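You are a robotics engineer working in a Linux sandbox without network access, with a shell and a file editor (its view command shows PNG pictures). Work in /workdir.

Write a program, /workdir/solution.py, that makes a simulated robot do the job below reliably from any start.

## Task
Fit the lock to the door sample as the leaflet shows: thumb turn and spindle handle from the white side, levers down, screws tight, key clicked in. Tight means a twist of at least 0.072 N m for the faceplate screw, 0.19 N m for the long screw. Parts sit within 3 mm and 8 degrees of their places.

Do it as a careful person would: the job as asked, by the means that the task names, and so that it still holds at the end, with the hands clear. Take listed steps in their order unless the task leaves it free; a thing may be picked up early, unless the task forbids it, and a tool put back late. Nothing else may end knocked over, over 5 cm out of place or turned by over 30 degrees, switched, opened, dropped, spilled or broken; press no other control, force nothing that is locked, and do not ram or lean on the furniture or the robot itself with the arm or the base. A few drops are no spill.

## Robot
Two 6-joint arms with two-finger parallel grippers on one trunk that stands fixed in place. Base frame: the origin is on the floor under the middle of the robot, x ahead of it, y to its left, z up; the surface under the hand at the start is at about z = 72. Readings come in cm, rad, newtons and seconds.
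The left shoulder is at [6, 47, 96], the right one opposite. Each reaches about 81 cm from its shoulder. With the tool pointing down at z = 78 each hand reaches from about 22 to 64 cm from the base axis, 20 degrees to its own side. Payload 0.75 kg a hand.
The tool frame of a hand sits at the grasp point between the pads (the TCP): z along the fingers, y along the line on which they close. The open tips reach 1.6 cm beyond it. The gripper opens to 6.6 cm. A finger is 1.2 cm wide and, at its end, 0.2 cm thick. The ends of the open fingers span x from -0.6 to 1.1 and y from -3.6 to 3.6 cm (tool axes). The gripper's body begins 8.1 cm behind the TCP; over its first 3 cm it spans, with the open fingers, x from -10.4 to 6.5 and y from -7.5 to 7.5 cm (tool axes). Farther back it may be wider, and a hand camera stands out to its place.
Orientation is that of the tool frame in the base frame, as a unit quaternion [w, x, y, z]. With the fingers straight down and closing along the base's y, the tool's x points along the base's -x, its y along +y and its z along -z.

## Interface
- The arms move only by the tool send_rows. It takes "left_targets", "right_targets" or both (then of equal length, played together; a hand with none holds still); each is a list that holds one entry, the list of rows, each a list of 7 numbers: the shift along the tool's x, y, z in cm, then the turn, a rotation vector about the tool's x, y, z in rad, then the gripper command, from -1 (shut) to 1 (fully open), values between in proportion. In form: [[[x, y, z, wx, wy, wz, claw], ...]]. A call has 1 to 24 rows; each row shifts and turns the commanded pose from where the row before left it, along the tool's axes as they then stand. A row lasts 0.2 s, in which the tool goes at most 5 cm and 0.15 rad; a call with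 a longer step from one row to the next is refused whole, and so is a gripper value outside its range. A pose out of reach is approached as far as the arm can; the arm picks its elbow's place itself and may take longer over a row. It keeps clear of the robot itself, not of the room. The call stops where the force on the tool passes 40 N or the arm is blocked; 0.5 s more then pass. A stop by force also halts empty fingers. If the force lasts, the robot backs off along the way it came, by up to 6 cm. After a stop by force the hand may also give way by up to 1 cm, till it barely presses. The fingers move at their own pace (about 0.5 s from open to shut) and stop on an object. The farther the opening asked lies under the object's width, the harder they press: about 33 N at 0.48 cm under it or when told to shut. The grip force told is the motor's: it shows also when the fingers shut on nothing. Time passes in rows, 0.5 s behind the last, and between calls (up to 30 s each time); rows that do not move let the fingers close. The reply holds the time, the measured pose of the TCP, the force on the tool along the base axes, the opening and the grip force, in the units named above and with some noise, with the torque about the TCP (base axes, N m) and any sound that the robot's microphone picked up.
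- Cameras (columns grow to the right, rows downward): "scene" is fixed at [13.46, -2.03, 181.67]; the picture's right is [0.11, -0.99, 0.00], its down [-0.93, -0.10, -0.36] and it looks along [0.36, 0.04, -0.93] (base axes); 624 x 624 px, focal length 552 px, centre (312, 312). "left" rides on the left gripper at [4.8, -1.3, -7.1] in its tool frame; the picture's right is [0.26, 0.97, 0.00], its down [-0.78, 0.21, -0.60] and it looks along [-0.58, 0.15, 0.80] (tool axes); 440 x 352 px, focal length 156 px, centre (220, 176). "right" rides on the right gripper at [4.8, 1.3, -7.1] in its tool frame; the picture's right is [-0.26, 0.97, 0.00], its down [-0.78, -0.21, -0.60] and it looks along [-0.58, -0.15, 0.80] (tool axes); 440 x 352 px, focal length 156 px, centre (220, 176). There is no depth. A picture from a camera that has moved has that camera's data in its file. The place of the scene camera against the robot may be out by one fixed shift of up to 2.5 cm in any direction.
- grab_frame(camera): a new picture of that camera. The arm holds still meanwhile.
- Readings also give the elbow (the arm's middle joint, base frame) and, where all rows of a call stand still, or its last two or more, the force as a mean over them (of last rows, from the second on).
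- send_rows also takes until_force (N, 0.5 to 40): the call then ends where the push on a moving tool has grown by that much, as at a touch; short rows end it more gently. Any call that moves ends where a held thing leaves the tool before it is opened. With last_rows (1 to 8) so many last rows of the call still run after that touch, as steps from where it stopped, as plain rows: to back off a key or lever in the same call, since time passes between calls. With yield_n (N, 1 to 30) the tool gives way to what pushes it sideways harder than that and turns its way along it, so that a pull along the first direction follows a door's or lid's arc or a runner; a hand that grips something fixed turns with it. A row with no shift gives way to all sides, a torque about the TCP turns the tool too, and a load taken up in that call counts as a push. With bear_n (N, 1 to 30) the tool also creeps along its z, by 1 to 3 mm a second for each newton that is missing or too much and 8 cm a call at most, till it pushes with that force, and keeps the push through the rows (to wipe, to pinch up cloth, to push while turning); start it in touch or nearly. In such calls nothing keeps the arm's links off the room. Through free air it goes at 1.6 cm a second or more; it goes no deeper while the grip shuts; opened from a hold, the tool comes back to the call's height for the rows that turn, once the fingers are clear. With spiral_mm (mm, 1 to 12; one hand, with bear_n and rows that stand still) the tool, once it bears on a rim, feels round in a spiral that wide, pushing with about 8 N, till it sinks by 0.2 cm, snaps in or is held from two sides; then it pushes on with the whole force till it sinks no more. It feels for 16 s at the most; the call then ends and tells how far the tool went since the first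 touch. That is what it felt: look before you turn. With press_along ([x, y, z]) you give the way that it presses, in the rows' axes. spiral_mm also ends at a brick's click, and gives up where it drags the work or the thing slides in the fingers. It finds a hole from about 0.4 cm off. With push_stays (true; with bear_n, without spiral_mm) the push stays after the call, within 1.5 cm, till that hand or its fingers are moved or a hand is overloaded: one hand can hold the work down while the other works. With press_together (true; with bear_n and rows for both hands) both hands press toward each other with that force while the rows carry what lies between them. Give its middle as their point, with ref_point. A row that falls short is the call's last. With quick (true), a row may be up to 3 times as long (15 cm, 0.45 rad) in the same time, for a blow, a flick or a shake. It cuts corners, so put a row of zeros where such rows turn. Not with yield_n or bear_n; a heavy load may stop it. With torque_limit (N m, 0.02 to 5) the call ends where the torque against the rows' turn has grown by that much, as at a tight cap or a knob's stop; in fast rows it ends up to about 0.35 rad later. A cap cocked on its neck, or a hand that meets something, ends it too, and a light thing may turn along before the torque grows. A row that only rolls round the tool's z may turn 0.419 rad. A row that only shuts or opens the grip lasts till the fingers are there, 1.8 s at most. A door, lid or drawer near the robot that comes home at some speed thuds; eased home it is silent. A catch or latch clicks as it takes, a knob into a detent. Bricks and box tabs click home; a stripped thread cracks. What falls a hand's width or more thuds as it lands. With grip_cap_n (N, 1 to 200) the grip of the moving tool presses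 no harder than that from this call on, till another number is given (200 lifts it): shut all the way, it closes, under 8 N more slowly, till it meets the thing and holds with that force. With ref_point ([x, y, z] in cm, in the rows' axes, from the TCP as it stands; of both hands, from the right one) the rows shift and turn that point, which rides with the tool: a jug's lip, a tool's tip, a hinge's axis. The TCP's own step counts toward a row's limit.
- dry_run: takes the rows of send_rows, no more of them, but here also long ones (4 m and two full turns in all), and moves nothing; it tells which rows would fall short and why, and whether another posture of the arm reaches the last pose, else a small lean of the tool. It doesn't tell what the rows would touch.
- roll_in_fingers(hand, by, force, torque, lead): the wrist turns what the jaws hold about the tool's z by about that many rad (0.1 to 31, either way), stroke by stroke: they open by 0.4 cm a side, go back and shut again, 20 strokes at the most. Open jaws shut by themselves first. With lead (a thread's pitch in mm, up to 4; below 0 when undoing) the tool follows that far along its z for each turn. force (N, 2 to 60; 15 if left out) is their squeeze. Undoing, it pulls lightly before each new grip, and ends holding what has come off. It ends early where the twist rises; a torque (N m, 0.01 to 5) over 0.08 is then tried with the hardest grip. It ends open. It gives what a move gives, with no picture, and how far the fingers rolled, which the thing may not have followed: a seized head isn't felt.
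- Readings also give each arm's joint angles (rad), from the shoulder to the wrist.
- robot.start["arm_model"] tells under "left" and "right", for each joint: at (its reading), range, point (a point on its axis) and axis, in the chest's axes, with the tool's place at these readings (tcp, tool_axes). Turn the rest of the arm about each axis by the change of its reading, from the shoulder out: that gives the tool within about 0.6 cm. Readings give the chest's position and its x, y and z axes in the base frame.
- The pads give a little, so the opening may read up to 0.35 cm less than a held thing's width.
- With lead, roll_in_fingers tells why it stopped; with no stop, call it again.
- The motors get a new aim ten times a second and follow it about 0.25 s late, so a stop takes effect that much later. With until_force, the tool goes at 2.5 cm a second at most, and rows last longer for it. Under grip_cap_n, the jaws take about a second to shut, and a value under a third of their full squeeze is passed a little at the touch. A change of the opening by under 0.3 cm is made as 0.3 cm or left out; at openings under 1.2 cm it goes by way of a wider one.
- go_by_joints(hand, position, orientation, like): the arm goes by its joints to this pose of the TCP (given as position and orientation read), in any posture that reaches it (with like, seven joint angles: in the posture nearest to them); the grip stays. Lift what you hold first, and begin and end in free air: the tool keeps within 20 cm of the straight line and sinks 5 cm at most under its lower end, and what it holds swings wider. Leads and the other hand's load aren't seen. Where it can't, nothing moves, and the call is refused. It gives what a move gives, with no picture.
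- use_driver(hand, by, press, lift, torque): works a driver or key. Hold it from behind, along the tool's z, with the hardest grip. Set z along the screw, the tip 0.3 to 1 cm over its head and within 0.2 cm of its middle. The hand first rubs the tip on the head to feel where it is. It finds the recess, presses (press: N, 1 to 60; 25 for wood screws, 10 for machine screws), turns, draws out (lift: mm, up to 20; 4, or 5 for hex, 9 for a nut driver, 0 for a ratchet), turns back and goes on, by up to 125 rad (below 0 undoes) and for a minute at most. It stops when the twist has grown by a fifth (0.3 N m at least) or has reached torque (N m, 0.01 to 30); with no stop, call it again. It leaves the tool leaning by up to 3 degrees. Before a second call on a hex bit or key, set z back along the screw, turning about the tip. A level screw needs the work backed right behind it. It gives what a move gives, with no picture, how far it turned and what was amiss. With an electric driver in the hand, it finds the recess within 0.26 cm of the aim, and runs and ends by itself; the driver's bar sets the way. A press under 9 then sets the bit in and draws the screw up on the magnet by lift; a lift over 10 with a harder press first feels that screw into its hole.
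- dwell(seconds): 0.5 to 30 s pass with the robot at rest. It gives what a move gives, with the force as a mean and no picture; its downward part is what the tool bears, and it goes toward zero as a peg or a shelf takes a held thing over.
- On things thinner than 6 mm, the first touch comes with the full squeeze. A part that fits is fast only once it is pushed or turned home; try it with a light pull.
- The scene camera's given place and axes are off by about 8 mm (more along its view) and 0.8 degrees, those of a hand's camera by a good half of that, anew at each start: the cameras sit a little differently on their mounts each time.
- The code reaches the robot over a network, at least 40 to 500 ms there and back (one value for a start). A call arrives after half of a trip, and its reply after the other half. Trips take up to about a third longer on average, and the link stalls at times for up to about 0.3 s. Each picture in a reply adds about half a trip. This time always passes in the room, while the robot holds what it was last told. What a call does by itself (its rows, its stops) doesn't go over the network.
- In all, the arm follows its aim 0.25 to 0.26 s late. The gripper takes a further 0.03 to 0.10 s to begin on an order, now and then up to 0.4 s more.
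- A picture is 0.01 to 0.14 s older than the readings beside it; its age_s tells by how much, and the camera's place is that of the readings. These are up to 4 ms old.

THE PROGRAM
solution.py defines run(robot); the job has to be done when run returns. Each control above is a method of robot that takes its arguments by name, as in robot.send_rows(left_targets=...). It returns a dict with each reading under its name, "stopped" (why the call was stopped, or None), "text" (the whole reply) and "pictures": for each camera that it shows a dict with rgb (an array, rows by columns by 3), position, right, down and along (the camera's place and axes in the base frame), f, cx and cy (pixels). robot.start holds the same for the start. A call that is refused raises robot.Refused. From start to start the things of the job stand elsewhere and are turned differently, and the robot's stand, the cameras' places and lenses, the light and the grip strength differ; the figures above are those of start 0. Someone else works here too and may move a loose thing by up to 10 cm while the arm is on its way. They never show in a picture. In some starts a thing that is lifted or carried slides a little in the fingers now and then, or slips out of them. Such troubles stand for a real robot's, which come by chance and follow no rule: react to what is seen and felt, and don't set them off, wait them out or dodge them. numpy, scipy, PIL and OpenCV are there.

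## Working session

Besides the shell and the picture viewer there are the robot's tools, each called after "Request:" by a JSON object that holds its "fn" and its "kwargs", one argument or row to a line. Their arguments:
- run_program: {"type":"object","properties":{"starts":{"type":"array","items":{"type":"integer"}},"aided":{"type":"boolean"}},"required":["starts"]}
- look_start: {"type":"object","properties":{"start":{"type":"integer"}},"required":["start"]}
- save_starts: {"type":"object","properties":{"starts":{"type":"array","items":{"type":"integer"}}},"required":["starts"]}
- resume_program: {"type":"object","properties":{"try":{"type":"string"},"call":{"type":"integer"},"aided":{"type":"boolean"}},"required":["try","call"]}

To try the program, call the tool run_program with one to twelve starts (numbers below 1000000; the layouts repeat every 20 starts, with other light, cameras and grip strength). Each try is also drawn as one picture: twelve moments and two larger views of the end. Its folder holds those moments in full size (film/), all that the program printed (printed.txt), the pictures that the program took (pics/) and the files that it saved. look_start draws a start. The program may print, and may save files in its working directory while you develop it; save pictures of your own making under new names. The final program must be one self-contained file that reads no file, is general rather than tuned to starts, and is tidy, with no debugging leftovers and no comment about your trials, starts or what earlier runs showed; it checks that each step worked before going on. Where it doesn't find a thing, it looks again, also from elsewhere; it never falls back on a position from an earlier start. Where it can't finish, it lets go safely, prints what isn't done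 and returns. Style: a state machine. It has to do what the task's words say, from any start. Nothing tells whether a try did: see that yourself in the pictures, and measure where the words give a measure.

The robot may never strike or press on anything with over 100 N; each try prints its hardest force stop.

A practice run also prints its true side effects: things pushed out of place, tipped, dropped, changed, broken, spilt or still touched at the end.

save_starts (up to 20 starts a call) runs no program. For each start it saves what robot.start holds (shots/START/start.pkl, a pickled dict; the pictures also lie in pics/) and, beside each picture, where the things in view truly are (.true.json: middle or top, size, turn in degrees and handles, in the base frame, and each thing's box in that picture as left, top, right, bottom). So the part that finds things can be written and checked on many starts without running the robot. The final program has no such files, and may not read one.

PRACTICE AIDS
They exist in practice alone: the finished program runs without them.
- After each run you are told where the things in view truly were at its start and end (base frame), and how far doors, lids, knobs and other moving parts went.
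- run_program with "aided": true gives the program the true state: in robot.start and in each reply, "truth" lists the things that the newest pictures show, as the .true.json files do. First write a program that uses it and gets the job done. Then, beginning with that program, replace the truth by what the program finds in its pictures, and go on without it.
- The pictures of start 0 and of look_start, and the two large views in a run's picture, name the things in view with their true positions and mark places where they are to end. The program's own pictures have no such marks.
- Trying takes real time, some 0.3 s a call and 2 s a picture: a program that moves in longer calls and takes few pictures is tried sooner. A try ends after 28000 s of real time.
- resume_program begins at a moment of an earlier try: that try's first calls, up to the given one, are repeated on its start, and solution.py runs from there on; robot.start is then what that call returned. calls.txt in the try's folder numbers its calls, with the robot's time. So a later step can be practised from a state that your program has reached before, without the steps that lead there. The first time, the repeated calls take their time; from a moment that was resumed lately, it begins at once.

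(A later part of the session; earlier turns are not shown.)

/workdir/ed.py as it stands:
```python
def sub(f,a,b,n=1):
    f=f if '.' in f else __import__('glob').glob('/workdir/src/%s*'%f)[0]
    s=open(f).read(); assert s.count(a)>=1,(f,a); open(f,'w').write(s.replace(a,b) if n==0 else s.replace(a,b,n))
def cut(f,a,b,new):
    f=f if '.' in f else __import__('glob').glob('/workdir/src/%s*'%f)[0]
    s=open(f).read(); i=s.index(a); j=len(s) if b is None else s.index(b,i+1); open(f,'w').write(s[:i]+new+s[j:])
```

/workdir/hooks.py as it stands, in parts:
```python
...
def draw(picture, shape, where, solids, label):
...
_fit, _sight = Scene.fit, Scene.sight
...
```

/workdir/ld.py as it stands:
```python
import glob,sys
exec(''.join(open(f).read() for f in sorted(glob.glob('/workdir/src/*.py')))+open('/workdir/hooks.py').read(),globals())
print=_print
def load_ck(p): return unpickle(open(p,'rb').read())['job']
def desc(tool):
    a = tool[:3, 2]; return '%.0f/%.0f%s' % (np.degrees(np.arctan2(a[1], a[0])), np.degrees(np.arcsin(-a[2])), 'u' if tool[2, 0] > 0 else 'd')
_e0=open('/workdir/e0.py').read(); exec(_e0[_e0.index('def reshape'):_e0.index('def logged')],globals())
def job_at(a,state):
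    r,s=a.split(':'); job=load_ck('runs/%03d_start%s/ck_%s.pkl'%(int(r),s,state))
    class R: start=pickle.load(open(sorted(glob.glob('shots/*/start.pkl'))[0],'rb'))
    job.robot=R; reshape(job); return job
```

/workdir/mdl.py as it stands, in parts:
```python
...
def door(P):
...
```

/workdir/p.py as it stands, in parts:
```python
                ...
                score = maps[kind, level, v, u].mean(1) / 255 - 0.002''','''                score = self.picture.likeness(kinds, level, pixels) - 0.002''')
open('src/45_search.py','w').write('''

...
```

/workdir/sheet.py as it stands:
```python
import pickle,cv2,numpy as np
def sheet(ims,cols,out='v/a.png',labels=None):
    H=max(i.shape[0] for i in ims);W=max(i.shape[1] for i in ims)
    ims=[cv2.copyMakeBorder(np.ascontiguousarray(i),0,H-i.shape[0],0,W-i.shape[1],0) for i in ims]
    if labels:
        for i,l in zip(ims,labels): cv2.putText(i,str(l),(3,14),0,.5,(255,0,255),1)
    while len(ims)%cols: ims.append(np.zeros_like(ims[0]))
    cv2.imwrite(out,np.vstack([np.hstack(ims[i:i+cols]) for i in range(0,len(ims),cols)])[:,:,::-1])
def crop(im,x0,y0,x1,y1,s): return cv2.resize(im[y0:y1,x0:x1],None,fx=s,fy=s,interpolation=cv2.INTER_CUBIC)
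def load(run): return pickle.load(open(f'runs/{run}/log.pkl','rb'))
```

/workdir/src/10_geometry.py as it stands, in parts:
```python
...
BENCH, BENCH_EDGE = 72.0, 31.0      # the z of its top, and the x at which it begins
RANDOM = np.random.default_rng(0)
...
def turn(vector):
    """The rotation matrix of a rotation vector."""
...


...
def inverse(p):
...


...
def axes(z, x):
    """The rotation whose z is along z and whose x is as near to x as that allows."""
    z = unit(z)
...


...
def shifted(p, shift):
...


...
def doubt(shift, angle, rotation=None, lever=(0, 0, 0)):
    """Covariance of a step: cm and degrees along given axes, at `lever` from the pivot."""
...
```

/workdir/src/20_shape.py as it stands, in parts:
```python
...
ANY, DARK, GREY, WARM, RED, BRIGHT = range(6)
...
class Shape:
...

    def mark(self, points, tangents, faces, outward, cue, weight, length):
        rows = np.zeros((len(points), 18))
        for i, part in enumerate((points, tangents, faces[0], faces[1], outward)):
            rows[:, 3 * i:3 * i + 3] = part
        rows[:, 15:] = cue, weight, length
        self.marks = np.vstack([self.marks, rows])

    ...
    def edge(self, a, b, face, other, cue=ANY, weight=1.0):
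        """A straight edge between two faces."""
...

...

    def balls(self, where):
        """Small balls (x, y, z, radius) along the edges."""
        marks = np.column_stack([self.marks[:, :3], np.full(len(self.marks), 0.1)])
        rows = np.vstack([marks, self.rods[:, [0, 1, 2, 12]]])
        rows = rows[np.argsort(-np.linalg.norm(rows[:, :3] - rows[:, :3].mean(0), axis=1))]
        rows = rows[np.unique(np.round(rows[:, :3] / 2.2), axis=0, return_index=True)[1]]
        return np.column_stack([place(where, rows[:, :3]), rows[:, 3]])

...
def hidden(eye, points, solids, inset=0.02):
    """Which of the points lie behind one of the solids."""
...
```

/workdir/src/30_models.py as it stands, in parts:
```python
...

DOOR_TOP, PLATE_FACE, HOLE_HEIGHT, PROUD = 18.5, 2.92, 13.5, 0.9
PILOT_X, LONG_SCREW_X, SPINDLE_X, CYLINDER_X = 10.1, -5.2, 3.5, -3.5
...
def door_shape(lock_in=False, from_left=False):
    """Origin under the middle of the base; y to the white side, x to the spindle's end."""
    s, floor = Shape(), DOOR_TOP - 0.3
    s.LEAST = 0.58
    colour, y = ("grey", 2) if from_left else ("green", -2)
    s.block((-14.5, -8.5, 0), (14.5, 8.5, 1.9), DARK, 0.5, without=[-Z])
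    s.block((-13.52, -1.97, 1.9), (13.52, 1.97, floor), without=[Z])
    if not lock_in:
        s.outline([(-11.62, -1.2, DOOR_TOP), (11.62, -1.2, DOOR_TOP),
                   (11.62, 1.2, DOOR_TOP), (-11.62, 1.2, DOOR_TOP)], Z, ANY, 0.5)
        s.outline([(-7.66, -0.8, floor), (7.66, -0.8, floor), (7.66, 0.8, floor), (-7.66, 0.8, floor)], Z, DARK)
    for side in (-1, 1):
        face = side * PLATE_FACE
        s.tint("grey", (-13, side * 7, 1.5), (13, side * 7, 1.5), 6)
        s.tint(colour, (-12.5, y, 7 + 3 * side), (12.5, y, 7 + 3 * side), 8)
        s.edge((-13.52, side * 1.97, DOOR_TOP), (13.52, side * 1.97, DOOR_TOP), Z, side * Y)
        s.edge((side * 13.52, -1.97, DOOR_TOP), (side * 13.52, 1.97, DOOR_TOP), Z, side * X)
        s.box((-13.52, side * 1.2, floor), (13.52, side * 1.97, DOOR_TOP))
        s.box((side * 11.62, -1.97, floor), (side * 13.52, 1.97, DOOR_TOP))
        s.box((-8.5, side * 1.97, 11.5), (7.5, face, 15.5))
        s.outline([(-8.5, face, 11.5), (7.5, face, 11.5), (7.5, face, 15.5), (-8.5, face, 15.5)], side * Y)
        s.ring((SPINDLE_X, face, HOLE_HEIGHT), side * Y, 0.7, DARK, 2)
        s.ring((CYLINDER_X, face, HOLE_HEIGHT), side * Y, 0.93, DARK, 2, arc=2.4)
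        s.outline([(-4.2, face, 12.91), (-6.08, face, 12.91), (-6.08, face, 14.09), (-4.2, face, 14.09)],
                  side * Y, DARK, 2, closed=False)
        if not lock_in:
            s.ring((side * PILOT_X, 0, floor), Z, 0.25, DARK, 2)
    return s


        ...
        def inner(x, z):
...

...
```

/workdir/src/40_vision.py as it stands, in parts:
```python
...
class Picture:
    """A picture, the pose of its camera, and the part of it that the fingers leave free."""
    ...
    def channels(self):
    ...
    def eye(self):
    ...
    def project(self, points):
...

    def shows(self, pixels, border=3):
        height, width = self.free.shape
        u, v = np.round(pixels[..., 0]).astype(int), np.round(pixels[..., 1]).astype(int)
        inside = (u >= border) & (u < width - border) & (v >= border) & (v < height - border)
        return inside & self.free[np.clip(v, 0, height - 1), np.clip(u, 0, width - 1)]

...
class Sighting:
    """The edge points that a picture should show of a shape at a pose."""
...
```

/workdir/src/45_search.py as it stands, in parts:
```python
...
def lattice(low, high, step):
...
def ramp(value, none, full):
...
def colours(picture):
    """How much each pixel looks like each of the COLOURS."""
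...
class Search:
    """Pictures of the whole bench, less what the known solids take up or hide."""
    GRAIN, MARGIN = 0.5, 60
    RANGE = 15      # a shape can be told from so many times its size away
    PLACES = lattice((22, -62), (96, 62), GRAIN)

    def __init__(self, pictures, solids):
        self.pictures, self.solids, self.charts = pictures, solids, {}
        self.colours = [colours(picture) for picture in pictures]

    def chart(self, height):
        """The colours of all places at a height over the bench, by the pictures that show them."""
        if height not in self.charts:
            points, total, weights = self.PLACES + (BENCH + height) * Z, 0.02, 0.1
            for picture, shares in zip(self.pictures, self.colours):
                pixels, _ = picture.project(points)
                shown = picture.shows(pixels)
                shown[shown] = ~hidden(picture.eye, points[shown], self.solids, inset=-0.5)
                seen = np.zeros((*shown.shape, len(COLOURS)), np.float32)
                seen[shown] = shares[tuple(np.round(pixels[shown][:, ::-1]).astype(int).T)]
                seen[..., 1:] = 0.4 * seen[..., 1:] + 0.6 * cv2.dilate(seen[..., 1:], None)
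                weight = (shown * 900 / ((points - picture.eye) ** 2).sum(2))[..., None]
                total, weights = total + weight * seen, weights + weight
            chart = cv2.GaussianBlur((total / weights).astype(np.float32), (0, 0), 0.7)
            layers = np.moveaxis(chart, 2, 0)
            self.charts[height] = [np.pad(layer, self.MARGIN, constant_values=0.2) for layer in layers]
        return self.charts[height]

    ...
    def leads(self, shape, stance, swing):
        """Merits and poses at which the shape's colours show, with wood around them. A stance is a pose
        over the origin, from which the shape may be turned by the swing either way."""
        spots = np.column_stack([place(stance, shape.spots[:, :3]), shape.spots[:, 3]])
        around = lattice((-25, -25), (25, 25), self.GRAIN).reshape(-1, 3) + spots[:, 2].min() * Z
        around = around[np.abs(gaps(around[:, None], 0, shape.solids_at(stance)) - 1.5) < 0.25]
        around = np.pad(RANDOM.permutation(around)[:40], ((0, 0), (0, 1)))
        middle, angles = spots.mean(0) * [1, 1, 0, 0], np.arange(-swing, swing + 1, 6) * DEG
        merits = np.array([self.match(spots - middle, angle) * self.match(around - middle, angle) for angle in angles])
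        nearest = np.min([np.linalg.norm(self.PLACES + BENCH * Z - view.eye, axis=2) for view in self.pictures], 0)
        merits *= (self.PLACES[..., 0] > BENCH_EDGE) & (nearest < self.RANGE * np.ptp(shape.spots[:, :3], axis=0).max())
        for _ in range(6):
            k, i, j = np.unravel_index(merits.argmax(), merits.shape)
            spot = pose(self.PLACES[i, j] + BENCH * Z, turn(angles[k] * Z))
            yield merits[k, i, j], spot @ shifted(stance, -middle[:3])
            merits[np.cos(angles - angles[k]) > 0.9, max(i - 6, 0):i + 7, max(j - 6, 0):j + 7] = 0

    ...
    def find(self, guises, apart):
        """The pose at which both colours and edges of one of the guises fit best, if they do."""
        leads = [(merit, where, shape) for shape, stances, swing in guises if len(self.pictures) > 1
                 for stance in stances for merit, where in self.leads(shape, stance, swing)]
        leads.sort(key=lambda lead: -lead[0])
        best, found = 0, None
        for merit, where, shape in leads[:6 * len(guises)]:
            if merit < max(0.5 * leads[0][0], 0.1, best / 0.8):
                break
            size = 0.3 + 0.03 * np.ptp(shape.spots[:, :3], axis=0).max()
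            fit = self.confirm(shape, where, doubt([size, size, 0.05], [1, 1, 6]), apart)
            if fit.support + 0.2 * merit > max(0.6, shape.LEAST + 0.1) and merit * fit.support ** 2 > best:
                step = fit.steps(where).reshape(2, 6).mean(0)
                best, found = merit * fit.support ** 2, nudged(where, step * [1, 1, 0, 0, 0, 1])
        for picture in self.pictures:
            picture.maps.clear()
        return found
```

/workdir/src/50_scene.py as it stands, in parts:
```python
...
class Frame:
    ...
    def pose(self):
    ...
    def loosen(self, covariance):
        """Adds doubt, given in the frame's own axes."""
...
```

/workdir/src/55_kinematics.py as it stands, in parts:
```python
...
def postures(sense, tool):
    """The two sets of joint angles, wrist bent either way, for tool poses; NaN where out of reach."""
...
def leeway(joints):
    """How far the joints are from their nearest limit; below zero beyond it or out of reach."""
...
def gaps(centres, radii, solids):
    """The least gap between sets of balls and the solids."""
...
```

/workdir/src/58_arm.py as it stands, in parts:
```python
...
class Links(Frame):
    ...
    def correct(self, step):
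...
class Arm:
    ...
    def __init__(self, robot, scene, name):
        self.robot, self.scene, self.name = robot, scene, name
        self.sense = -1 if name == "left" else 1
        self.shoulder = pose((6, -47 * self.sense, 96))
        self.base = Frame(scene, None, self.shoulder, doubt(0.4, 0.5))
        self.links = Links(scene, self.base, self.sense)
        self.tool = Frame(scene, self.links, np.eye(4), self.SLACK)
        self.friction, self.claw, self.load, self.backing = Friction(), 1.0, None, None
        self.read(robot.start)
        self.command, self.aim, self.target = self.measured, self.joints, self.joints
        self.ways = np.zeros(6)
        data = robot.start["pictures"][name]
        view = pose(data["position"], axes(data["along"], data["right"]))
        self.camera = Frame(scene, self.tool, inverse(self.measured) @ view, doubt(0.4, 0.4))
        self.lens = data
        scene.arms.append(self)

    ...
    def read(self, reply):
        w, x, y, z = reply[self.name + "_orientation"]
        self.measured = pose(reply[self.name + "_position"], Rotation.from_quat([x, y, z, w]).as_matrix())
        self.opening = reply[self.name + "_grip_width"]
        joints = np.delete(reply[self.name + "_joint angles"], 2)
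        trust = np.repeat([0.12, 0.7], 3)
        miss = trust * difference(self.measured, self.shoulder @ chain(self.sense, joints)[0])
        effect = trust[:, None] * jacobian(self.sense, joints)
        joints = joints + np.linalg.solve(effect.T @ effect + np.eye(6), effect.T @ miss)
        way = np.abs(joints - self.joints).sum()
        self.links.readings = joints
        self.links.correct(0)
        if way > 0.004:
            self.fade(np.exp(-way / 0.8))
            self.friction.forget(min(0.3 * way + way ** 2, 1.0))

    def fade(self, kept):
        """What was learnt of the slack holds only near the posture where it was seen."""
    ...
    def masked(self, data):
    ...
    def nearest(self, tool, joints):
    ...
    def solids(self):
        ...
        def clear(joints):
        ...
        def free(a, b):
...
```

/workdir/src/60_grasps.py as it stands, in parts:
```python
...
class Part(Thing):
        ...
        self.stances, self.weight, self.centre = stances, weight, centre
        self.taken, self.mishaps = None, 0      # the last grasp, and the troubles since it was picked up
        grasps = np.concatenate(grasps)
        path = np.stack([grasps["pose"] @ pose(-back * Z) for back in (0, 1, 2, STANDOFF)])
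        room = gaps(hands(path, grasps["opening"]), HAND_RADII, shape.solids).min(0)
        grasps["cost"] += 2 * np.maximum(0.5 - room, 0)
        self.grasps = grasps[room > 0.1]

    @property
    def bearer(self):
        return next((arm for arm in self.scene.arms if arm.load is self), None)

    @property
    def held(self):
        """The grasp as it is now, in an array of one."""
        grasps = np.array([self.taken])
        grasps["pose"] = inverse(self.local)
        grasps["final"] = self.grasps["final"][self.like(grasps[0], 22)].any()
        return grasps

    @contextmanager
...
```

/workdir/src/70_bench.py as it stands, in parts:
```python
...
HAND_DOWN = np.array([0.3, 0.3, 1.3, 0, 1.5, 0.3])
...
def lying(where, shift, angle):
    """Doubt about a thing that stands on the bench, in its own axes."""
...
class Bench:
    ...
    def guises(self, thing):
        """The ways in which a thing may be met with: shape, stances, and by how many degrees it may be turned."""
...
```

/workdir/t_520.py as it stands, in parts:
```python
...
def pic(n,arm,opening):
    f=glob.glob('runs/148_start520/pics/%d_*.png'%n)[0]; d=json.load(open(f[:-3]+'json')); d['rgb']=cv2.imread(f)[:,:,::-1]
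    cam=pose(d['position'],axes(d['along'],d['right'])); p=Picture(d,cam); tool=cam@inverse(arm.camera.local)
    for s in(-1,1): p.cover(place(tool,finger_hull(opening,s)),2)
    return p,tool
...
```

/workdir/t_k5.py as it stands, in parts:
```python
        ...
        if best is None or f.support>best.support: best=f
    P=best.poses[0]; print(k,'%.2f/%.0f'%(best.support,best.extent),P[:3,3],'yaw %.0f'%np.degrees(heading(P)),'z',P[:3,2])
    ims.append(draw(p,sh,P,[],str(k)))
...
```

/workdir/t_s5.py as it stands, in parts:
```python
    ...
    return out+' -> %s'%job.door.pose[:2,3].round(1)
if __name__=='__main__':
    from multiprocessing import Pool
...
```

```bash
cd /workdir; cat > x.py <<'E'
from ed import *
sub('30','DOOR_TOP, PLATE_FACE, HOLE_HEIGHT, PROUD = 18.5, 2.92, 13.5, 0.9','BASE_TOP, DOOR_TOP, PLATE_FACE, HOLE_HEIGHT, PROUD = 1.9, 18.5, 2.92, 13.5, 0.9')
sub('30','(14.5, 8.5, 1.9), DARK','(14.5, 8.5, BASE_TOP), DARK')
sub('30','(-13.52, -1.97, 1.9), (13','(-13.52, -1.97, BASE_TOP), (13')
sub('45','''    PLACES = lattice((22, -62), (96, 62), GRAIN)
''','''    PLACES = lattice((22, -62), (96, 62), GRAIN)
    RISE, TILT = 0.05, 1                        # how far a shape may be off its stance
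    FREEDOM = np.array([1, 1, 0, 0, 0, 1])      # the ways in which its edges may move it
''')
sub('45','doubt([size, size, 0.05], [1, 1, 6])','doubt([size, size, self.RISE], [self.TILT, self.TILT, 6])')
sub('45','step * [1, 1, 0, 0, 0, 1]','step * self.FREEDOM')
open('src/45_search.py','a').write('''

class Salvage(Search):
    """The search for what has fallen. It may lie on the door sample's dark base, lean on it,
    or stick out over the bench's edge."""
    RISE, TILT, FREEDOM = 0.15, 3, np.ones(6)
    FARTHEST = 80

    def __init__(self, pictures, solids):
        super().__init__(pictures, solids)
        for picture, shares in zip(pictures, self.colours):
            wood, grey, yellow, red, _ = np.moveaxis(shares, 2, 0)
            light, rays = picture.channels[..., 0], picture.rays()
            grey *= ramp(light / np.percentile(light, 90), 0.4, 0.55)
            yellow *= rays @ np.cross(picture.eye - (BENCH_EDGE, 0, BENCH), Y) < 0
            wood[:] = np.maximum(1 - grey - yellow - red, 0)

    def settled(self, shape, where):
        """The lowest pose near to one at which the shape is clear of the bench and the solids."""
        balls, best = shape.balls(where), np.r_[2 * Z, 0, 0, 0]
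        middle = balls[:, :3].mean(0)
        for scale in (1, 0.5, 0.25, 0.12):
            steps = best + scale * RANDOM.uniform(-1, 1, (500, 6)) * (0.3, 0.3, 3, 0.25, 0.25, 0)
            steps[0] = best
            centres = np.inner(balls[:, :3] - middle, Rotation.from_rotvec(steps[:, 3:]).as_matrix()).swapaxes(0, 1)
            centres += middle + steps[:, None, :3]
            room = np.minimum(gaps(centres, balls[:, 3], self.solids), (centres[..., 2] - balls[:, 3]).min(1) - BENCH)
            best = steps[np.argmin(steps[:, 2] + 3 * np.maximum(-room - 0.05, 0))]
        return pose(middle + best[:3], turn(best[3:])) @ shifted(where, -middle)

    def leads(self, shape, stance, swing):
        for height in np.linspace(0, BASE_TOP, 3):
            for merit, where in super().leads(shape, shifted(stance, height * Z), swing):
                settled = self.settled(shape, where)
                if where[0, 3] < self.FARTHEST and abs((shape.balls(settled) - shape.balls(where))[:, 2].mean()) < 0.8:
                    yield merit, settled
''')
sub('40','''    def shows(self, pixels''','''    def rays(self):
        """The direction in which each pixel looks."""
        pixels = np.dstack(np.indices(self.free.shape)[::-1])
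        return (pixels - self.centre) @ self.camera[:3, :2].T + self.f * self.camera[:3, 2]

    def shows(self, pixels''')
E
python3 x.py; cat > t_sv.py <<'E'
from ld import *
import json,time
from sheet import sheet
def pics(job,run,ns,sight=True):
    P=[]
    for n in ns:
        for f in glob.glob('runs/%s/pics/%03d_*.png'%(run,n)):
            d=json.load(open(f[:-3]+'json')); d['rgb']=cv2.imread(f)[:,:,::-1]; arm=job.left if 'left' in f else job.right
            st=pickle.load(open(sorted(glob.glob('shots/*/start.pkl'))[0],'rb')); s=st['pictures'][arm.name]; w,x,y,z=st[arm.name+'_orientation']
            nominal=inverse(pose(st[arm.name+'_position'],Rotation.from_quat([x,y,z,w]).as_matrix()))@pose(s['position'],axes(s['along'],s['right']))
            tool=pose(d['position'],axes(d['along'],d['right']))@inverse(nominal)
            q=postures(arm.sense,inverse(arm.shoulder)@tool); q=q[np.argmax(leeway(q))]; arm.links.readings=q; arm.links.correct(0); arm.fade(.3); arm.opening=6.6
            p=arm.masked(d)
            if sight and _sight(job.scene,{arm:p},job.door): p.camera=arm.camera.pose
            P.append(p); arm.links.readings=arm.nearest(pose((34,-40*arm.sense,108),axes(-Z,-X)),HAND_DOWN); arm.links.correct(0)
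    return P
def test(job,thing,P,cls,ims):
    thing.known=False; t=time.time(); S=cls(P,job.scene.solids()); c=S.confirm
    def cf(shape,where,*a):
        f=c(shape,where,*a); print('   lead',where[:3,3],where[2,:3],'%.2f/%.0f'%(f.support,f.extent),'merit %.2f'%L[where.tobytes()]); return f
    L={}; l=S.leads
    def ld(*a):
        for m,w in l(*a): L[w.tobytes()]=m; yield m,w
    S.confirm=cf; S.leads=ld
    w=S.find(job.guises(thing),doubt(.25,.7)); print(cls.__name__,'%.1fs'%(time.time()-t),None if w is None else (w[:3,3],w[2,:3]),np.sort(list(L.values()))[::-1][:6])
    if w is not None:
        for p in sorted(P,key=lambda v:-Sighting(v,thing.shape,w,S.solids).weights.sum())[:2]: ims.append(draw(p,thing.shape,w,S.solids,cls.__name__))
    return S
if __name__=='__main__':
    ims=[]
    for ns in (range(602,624),range(627,648),range(662,683)):
        job=job_at('149:520','SPINDLE'); job.door.loosen(lying(job.door.pose,.5,1.5)); P=pics(job,'148_start520',ns); print(job.door.pose[:3,3])
        S=test(job,job.spindle,P,Salvage,ims)
    ims+=[(S.colours[0][...,[2,1,0]]*255).astype(np.uint8)]
    sheet(ims,4,out='v/a.png')
E
python3 t_sv.py
```

```text
Traceback (most recent call last):
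  File "/workdir/t_sv.py", line 32, in <module>
    job=job_at('149:520','SPINDLE'); job.door.loosen(lying(job.door.pose,.5,1.5)); P=pics(job,'148_start520',ns); print(job.door.pose[:3,3])
                                                                                     ~~~~^^^^^^^^^^^^^^^^^^^^^^^
  File "/workdir/t_sv.py", line 14, in pics
    if sight and _sight(job.scene,{arm:p},job.door): p.camera=arm.camera.pose
                 ^^^^^^
NameError: name '_sight' is not defined. Did you mean: 'sight'?
```

View /workdir/v/a.png

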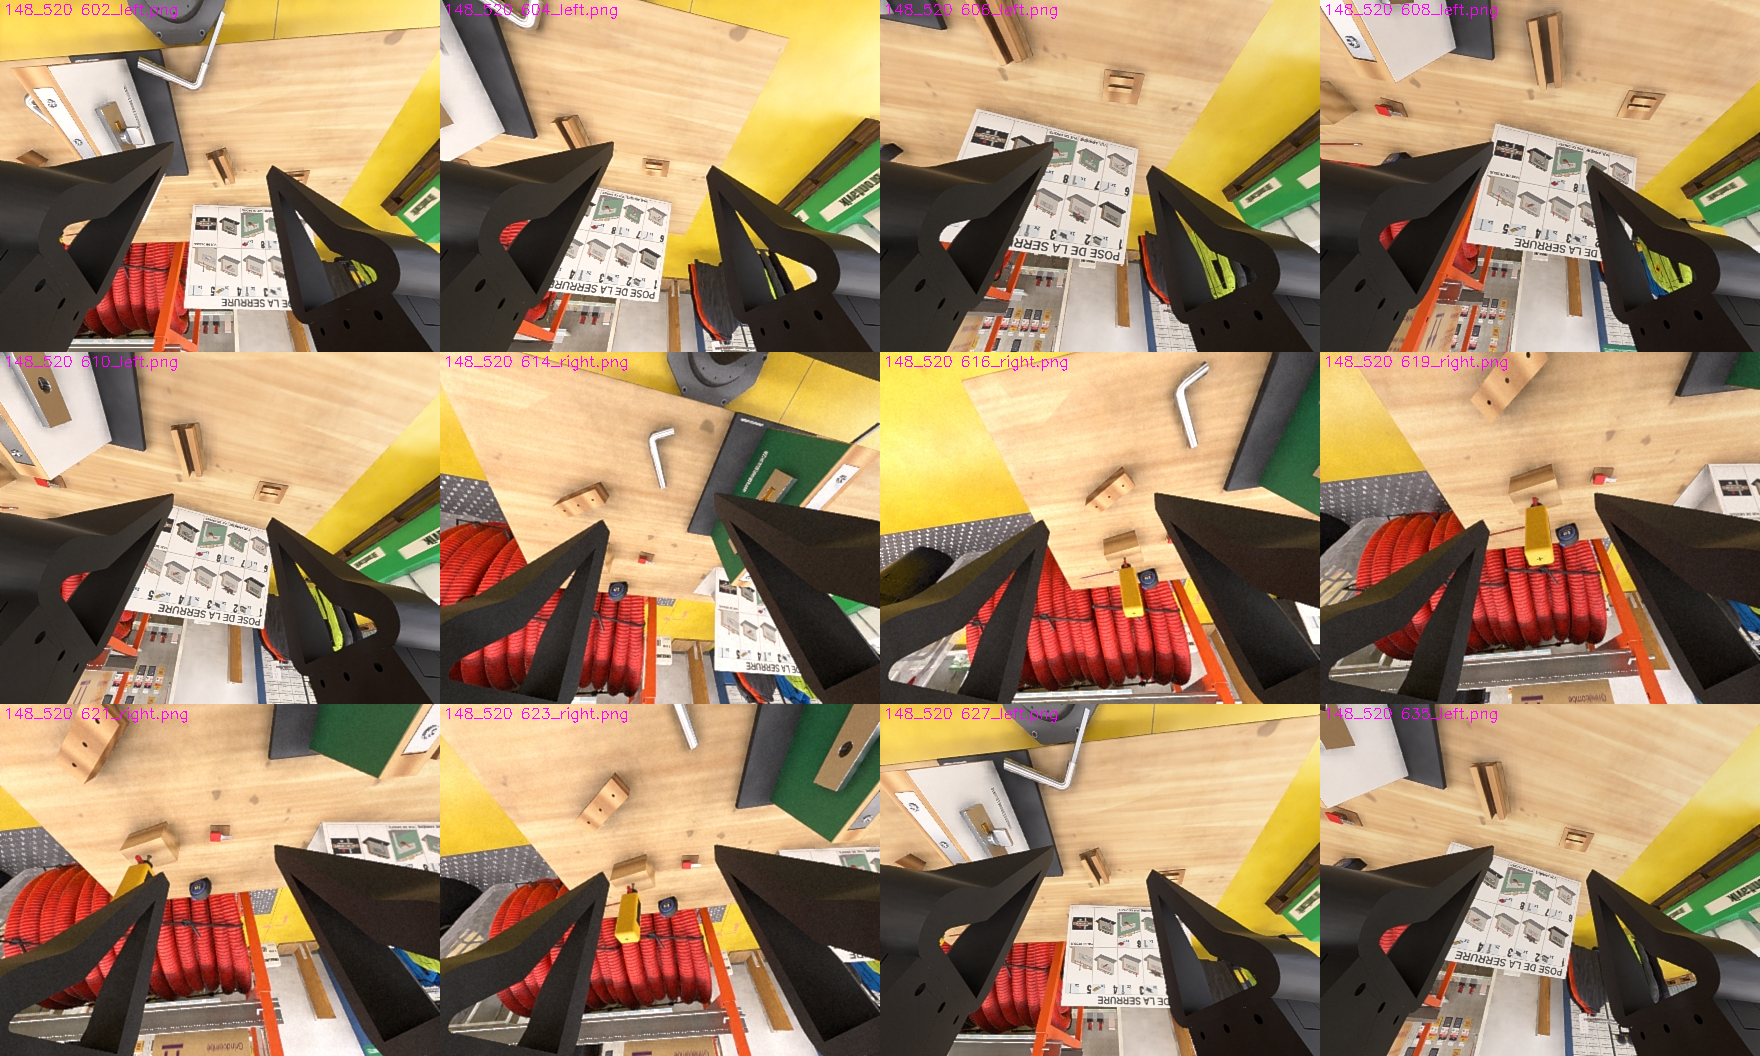

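```bash
cd /workdir; cat > x.py <<'E'
from ed import *
sub('20','def balls(self, where):','def balls(self, where, spacing=2.2):')
sub('20','rows[:, :3] / 2.2)','rows[:, :3] / spacing)')
sub('45','balls, best = shape.balls(where), np.r_','balls, best = shape.balls(where, 0.08 * shape.size), np.r_')
sub('45','self.RANGE * np.ptp(shape.spots[:, :3], axis=0).max())','self.RANGE * shape.size)')
sub('45','size = 0.3 + 0.03 * np.ptp(shape.spots[:, :3], axis=0).max()','shift = 0.3 + 0.03 * shape.size')
sub('45','doubt([size, size, self','doubt([shift, shift, self')
sub('20','''    def mark(self, points''','''    @property
    def size(self):
        return np.ptp(self.spots[:, :3], axis=0).max()

    def mark(self, points''')
sub('t_sv.py','from ld import *','from ld import *\nfrom ld import _sight')
E
python3 x.py; python3 t_sv.py
```

```text
[39.26 -0.14 71.95]
   lead [ 31.58 -21.09  74.74] [-0.98  0.19  0.09] 0.40/187 merit 0.49
   lead [ 35.48 -21.31  75.18] [0.95 0.15 0.26] 0.36/179 merit 0.48
   lead [ 39.2  -18.6   74.59] [0.98 0.17 0.07] 0.23/197 merit 0.44
   lead [ 30.51 -18.19  74.47] [-0.96  0.27  0.1 ] 0.39/186 merit 0.44
   lead [ 39.82 -16.04  74.15] [0.97 0.25 0.05] 0.28/186 merit 0.41
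   lead [ 33.63 -26.5   74.12] [0.97 0.24 0.04] 0.25/203 merit 0.41
Salvage 5.3s None [0.49 0.48 0.44 0.44 0.41 0.41]
[39.27 -0.16 71.95]
   lead [ 35.58 -21.03  74.98] [0.98 0.12 0.18] 0.35/177 merit 0.51
   lead [ 31.27 -20.69  74.7 ] [-0.93  0.34  0.16] 0.37/186 merit 0.51
   lead [ 30.47 -18.15  74.47] [-0.96  0.27  0.09] 0.39/178 merit 0.47
   lead [ 39.06 -18.28  74.53] [0.97 0.22 0.08] 0.23/199 merit 0.46
   lead [ 39.56 -15.77  74.17] [0.97 0.25 0.05] 0.29/196 merit 0.42
   lead [73.81  4.13 72.88] [1.   0.04 0.01] 0.27/133 merit 0.36
Salvage 6.1s None [0.51 0.51 0.47 0.46 0.42 0.36]
[39.27 -0.13 71.94]
   lead [ 35.57 -21.56  74.94] [0.98 0.11 0.15] 0.35/221 merit 0.52
   lead [ 31.01 -20.12  74.77] [-0.99  0.1   0.05] 0.37/226 merit 0.51
   lead [ 39.23 -18.52  74.56] [0.98 0.2  0.07] 0.23/195 merit 0.45
   lead [ 39.44 -15.76  74.08] [0.97 0.23 0.04] 0.26/203 merit 0.43
   lead [ 43.11 -21.53  74.17] [-0.95  0.31  0.07] 0.29/195 merit 0.42
   lead [ 33.52 -26.98  74.08] [0.97 0.24 0.03] 0.26/203 merit 0.40
Salvage 5.7s None [0.52 0.51 0.45 0.43 0.42 0.4 ]
```

```bash
cd /workdir; grep -n BENCH_EDGE src/*; cat > x1.py <<'E'
from ld import *
seen=set()
for f in sorted(glob.glob('shots/*/start.pkl'),key=lambda f:int(f.split('/')[1])):
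    n=int(f.split('/')[1])
    if n%20 in seen: continue
    seen.add(n%20); d=pickle.load(open(f,'rb'))['pictures']['scene']; p=Picture(d,pose(d['position'],axes(d['along'],d['right']))); c=colours(p)[...,0]
    G=lattice((10,-10),(50,10),.5)+72*Z; u,v=np.moveaxis(p.project(G)[0].astype(int),-1,0); w=np.percentile(c[v.clip(0,623),u.clip(0,623)],70,axis=1)
    i=np.argmax(np.convolve(w>.7,np.ones(4),'valid')==4); print(n,G[i,0,0],end='; ')
E
python3 x1.py
```

```text
src/10_geometry.py:25:BENCH, BENCH_EDGE = 72.0, 31.0      # the z of its top, and the x at which it begins
src/45_search.py:90:        merits *= (self.PLACES[..., 0] > BENCH_EDGE) & (nearest < self.RANGE * shape.size)
src/45_search.py:134:            yellow *= rays @ np.cross(picture.eye - (BENCH_EDGE, 0, BENCH), Y) < 0
0 24.0; 1 25.0; 2 15.0; 3 28.0; 4 29.5; 5 32.0; 6 26.5; 7 31.0; 8 28.5; 9 26.0; 10 42.5; 11 23.0; 12 24.5; 13 31.5; 14 30.5; 15 27.5; 16 38.0; 17 29.0; 18 11.5; 19 31.5; 
```

```bash
cd /workdir; cat > x1.py <<'E'
from ld import *
import json,os
for r in sorted(glob.glob('runs/14[5-8]_*')):
    out=[]
    for f in sorted(glob.glob(r+'/pics/0[0-2]*.png')):
        if 'scene' in f: continue
        d=json.load(open(f[:-3]+'json'))
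        if d['position'][0]>31 or abs(d['position'][1])>28 or '000_' in f: continue
        d['rgb']=cv2.imread(f)[:,:,::-1]; p=Picture(d,pose(d['position'],axes(d['along'],d['right']))); c=colours(p)[...,0]
        G=lattice((20,d['position'][1]-3),(44,d['position'][1]+3),.5)+72*Z; u,v=np.moveaxis(p.project(G)[0].astype(int),-1,0); w=np.median(c[v.clip(0,351),u.clip(0,439)],axis=1)
        i=np.argmax(np.convolve(w>.7,np.ones(4),'valid')==4); out.append(G[i,0,0])
    print(r[5:],int(r.split('start')[1])%20,np.array(out))
E
python3 x1.py
```

```text
145_start402 2 [28.  30.5]
145_start403 3 [32. 30.]
145_start408 8 [30.  28.5]
145_start410 10 [30.  29.5]
145_start411 11 [25. 26.]
145_start416 16 [36.  35.5]
145_start418 18 [29.5 30.5]
146_start400 0 [24.5 26. ]
146_start401 1 [26.5 27.5]
146_start404 4 [33.5 31. ]
146_start405 5 [33.  31.5]
146_start407 7 [29. 29.]
146_start409 9 [27. 26.]
146_start412 12 [24.5 25.5]
147_start506 6 [26. 26.]
147_start513 13 [31.5 29.5]
147_start514 14 [26.5 30. ]
147_start515 15 [20. 26.]
147_start516 16 [35.  35.5]
147_start517 17 [32.  29.5]
147_start519 19 [31. 31.]
148_start520 0 [25.  25.5]
148_start521 1 [25.5 27. ]
148_start522 2 [28. 30.]
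148_start523 3 [32. 30.]
148_start528 8 [31.  28.5]
148_start530 10 [30. 30.]
148_start531 11 [25. 25.]
```

```bash
cd /workdir; cat > x.py <<'E'
from ed import *
sub('10','BENCH, BENCH_EDGE = 72.0, 31.0      # the z of its top, and the x at which it begins','BENCH = 72.0    # the z of its top')
sub('45','''        self.colours = [colours(picture) for picture in pictures]
''','''        self.colours = [colours(picture) for picture in pictures]
        widths = self.GRAIN * (self.chart(0)[0][self.MARGIN:] > 0.7).sum(1)
        self.edge = self.PLACES[np.argmax(widths > 10), 0, 0]       # the x at which the wood begins

    def covered(self, eye, points):
        return hidden(eye, points, self.solids, inset=-0.5)
''')
sub('45','~hidden(picture.eye, points[shown], self.solids, inset=-0.5)','~self.covered(picture.eye, points[shown])')
sub('45','> BENCH_EDGE)','> self.edge)')
sub('45','(BENCH_EDGE, 0, BENCH)','(self.edge, 0, BENCH)')
sub('45','''    def __init__(self, pictures, solids):
        super().__init__(pictures, solids)
''','''    def __init__(self, pictures, solids, base):
        self.others = [solid for solid in solids if not np.allclose(solid[0], base)]
        super().__init__(pictures, solids)
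        self.charts.clear()
''')
sub('45','''    def settled(self''','''    def covered(self, eye, points):
        """Above a known thing a picture shows only that thing."""
        return hidden(eye, eye + (points - eye) * (eye[2] - BENCH) / (eye[2] - points[:, 2:]), self.others, -0.5)

    def settled(self''')
sub('t_sv.py','S=cls(P,job.scene.solids())','S=cls(P,job.scene.solids(),*[job.door.solids()[0][0]]*(cls is Salvage)); print("edge",S.edge)')
E
python3 x.py; python3 t_sv.py
```

```text
[39.26 -0.14 71.95]
edge 25.0
   lead [28.33 15.97 73.02] [ 0.97  0.07 -0.23] 0.69/150 merit 0.57
   lead [29.7  10.53 73.73] [-0.99 -0.17 -0.01] 0.55/149 merit 0.54
   lead [29.72 10.57 73.74] [-0.98 -0.18 -0.01] 0.56/149 merit 0.51
   lead [28.2  15.65 72.88] [-1.    0.09  0.03] 0.34/171 merit 0.42
   lead [29.52  9.58 73.13] [-0.95  0.3   0.07] 0.53/98 merit 0.38
   lead [29.99 11.77 73.57] [ 0.99 -0.15 -0.01] 0.34/181 merit 0.38
Salvage 6.0s (array([27.39, 16.2 , 73.06]), array([ 0.97,  0.06, -0.22])) [0.57 0.54 0.51 0.42 0.38 0.38]
[39.27 -0.16 71.95]
edge 25.0
   lead [30.35 10.4  73.76] [-0.98 -0.17 -0.  ] 0.57/217 merit 0.57
   lead [28.29 16.2  73.01] [ 0.97  0.07 -0.21] 0.67/219 merit 0.56
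   lead [30.22 10.78 73.73] [-0.98 -0.17 -0.01] 0.57/218 merit 0.55
   lead [29.02 15.96 72.87] [-1.    0.07  0.02] 0.42/222 merit 0.40
   lead [28.46  9.08 74.39] [-0.99 -0.01  0.14] 0.56/217 merit 0.40
   lead [30.24 11.26 73.54] [ 0.99 -0.14 -0.01] 0.44/214 merit 0.38
Salvage 5.9s (array([27.56, 16.37, 72.89]), array([ 0.97,  0.03, -0.25])) [0.57 0.56 0.55 0.4  0.4  0.38]
[39.27 -0.13 71.94]
edge 25.0
   lead [29.79 11.03 73.71] [-0.99 -0.17 -0.  ] 0.56/141 merit 0.56
   lead [29.6  10.3  73.72] [-0.99 -0.17 -0.  ] 0.56/141 merit 0.55
   lead [28.89 14.97 73.02] [ 0.96  0.08 -0.27] 0.69/136 merit 0.45
   lead [28.51 15.31 73.07] [ 0.96  0.09 -0.25] 0.69/135 merit 0.45
   lead [26.39 18.14 72.89] [-1.    0.09  0.03] 0.41/69 merit 0.38
   lead [30.92 14.6  72.86] [-1.    0.09  0.03] 0.32/151 merit 0.38
Salvage 6.1s (array([27.36, 16.19, 72.98]), array([ 0.97,  0.05, -0.24])) [0.56 0.55 0.45 0.45 0.38 0.38]
```

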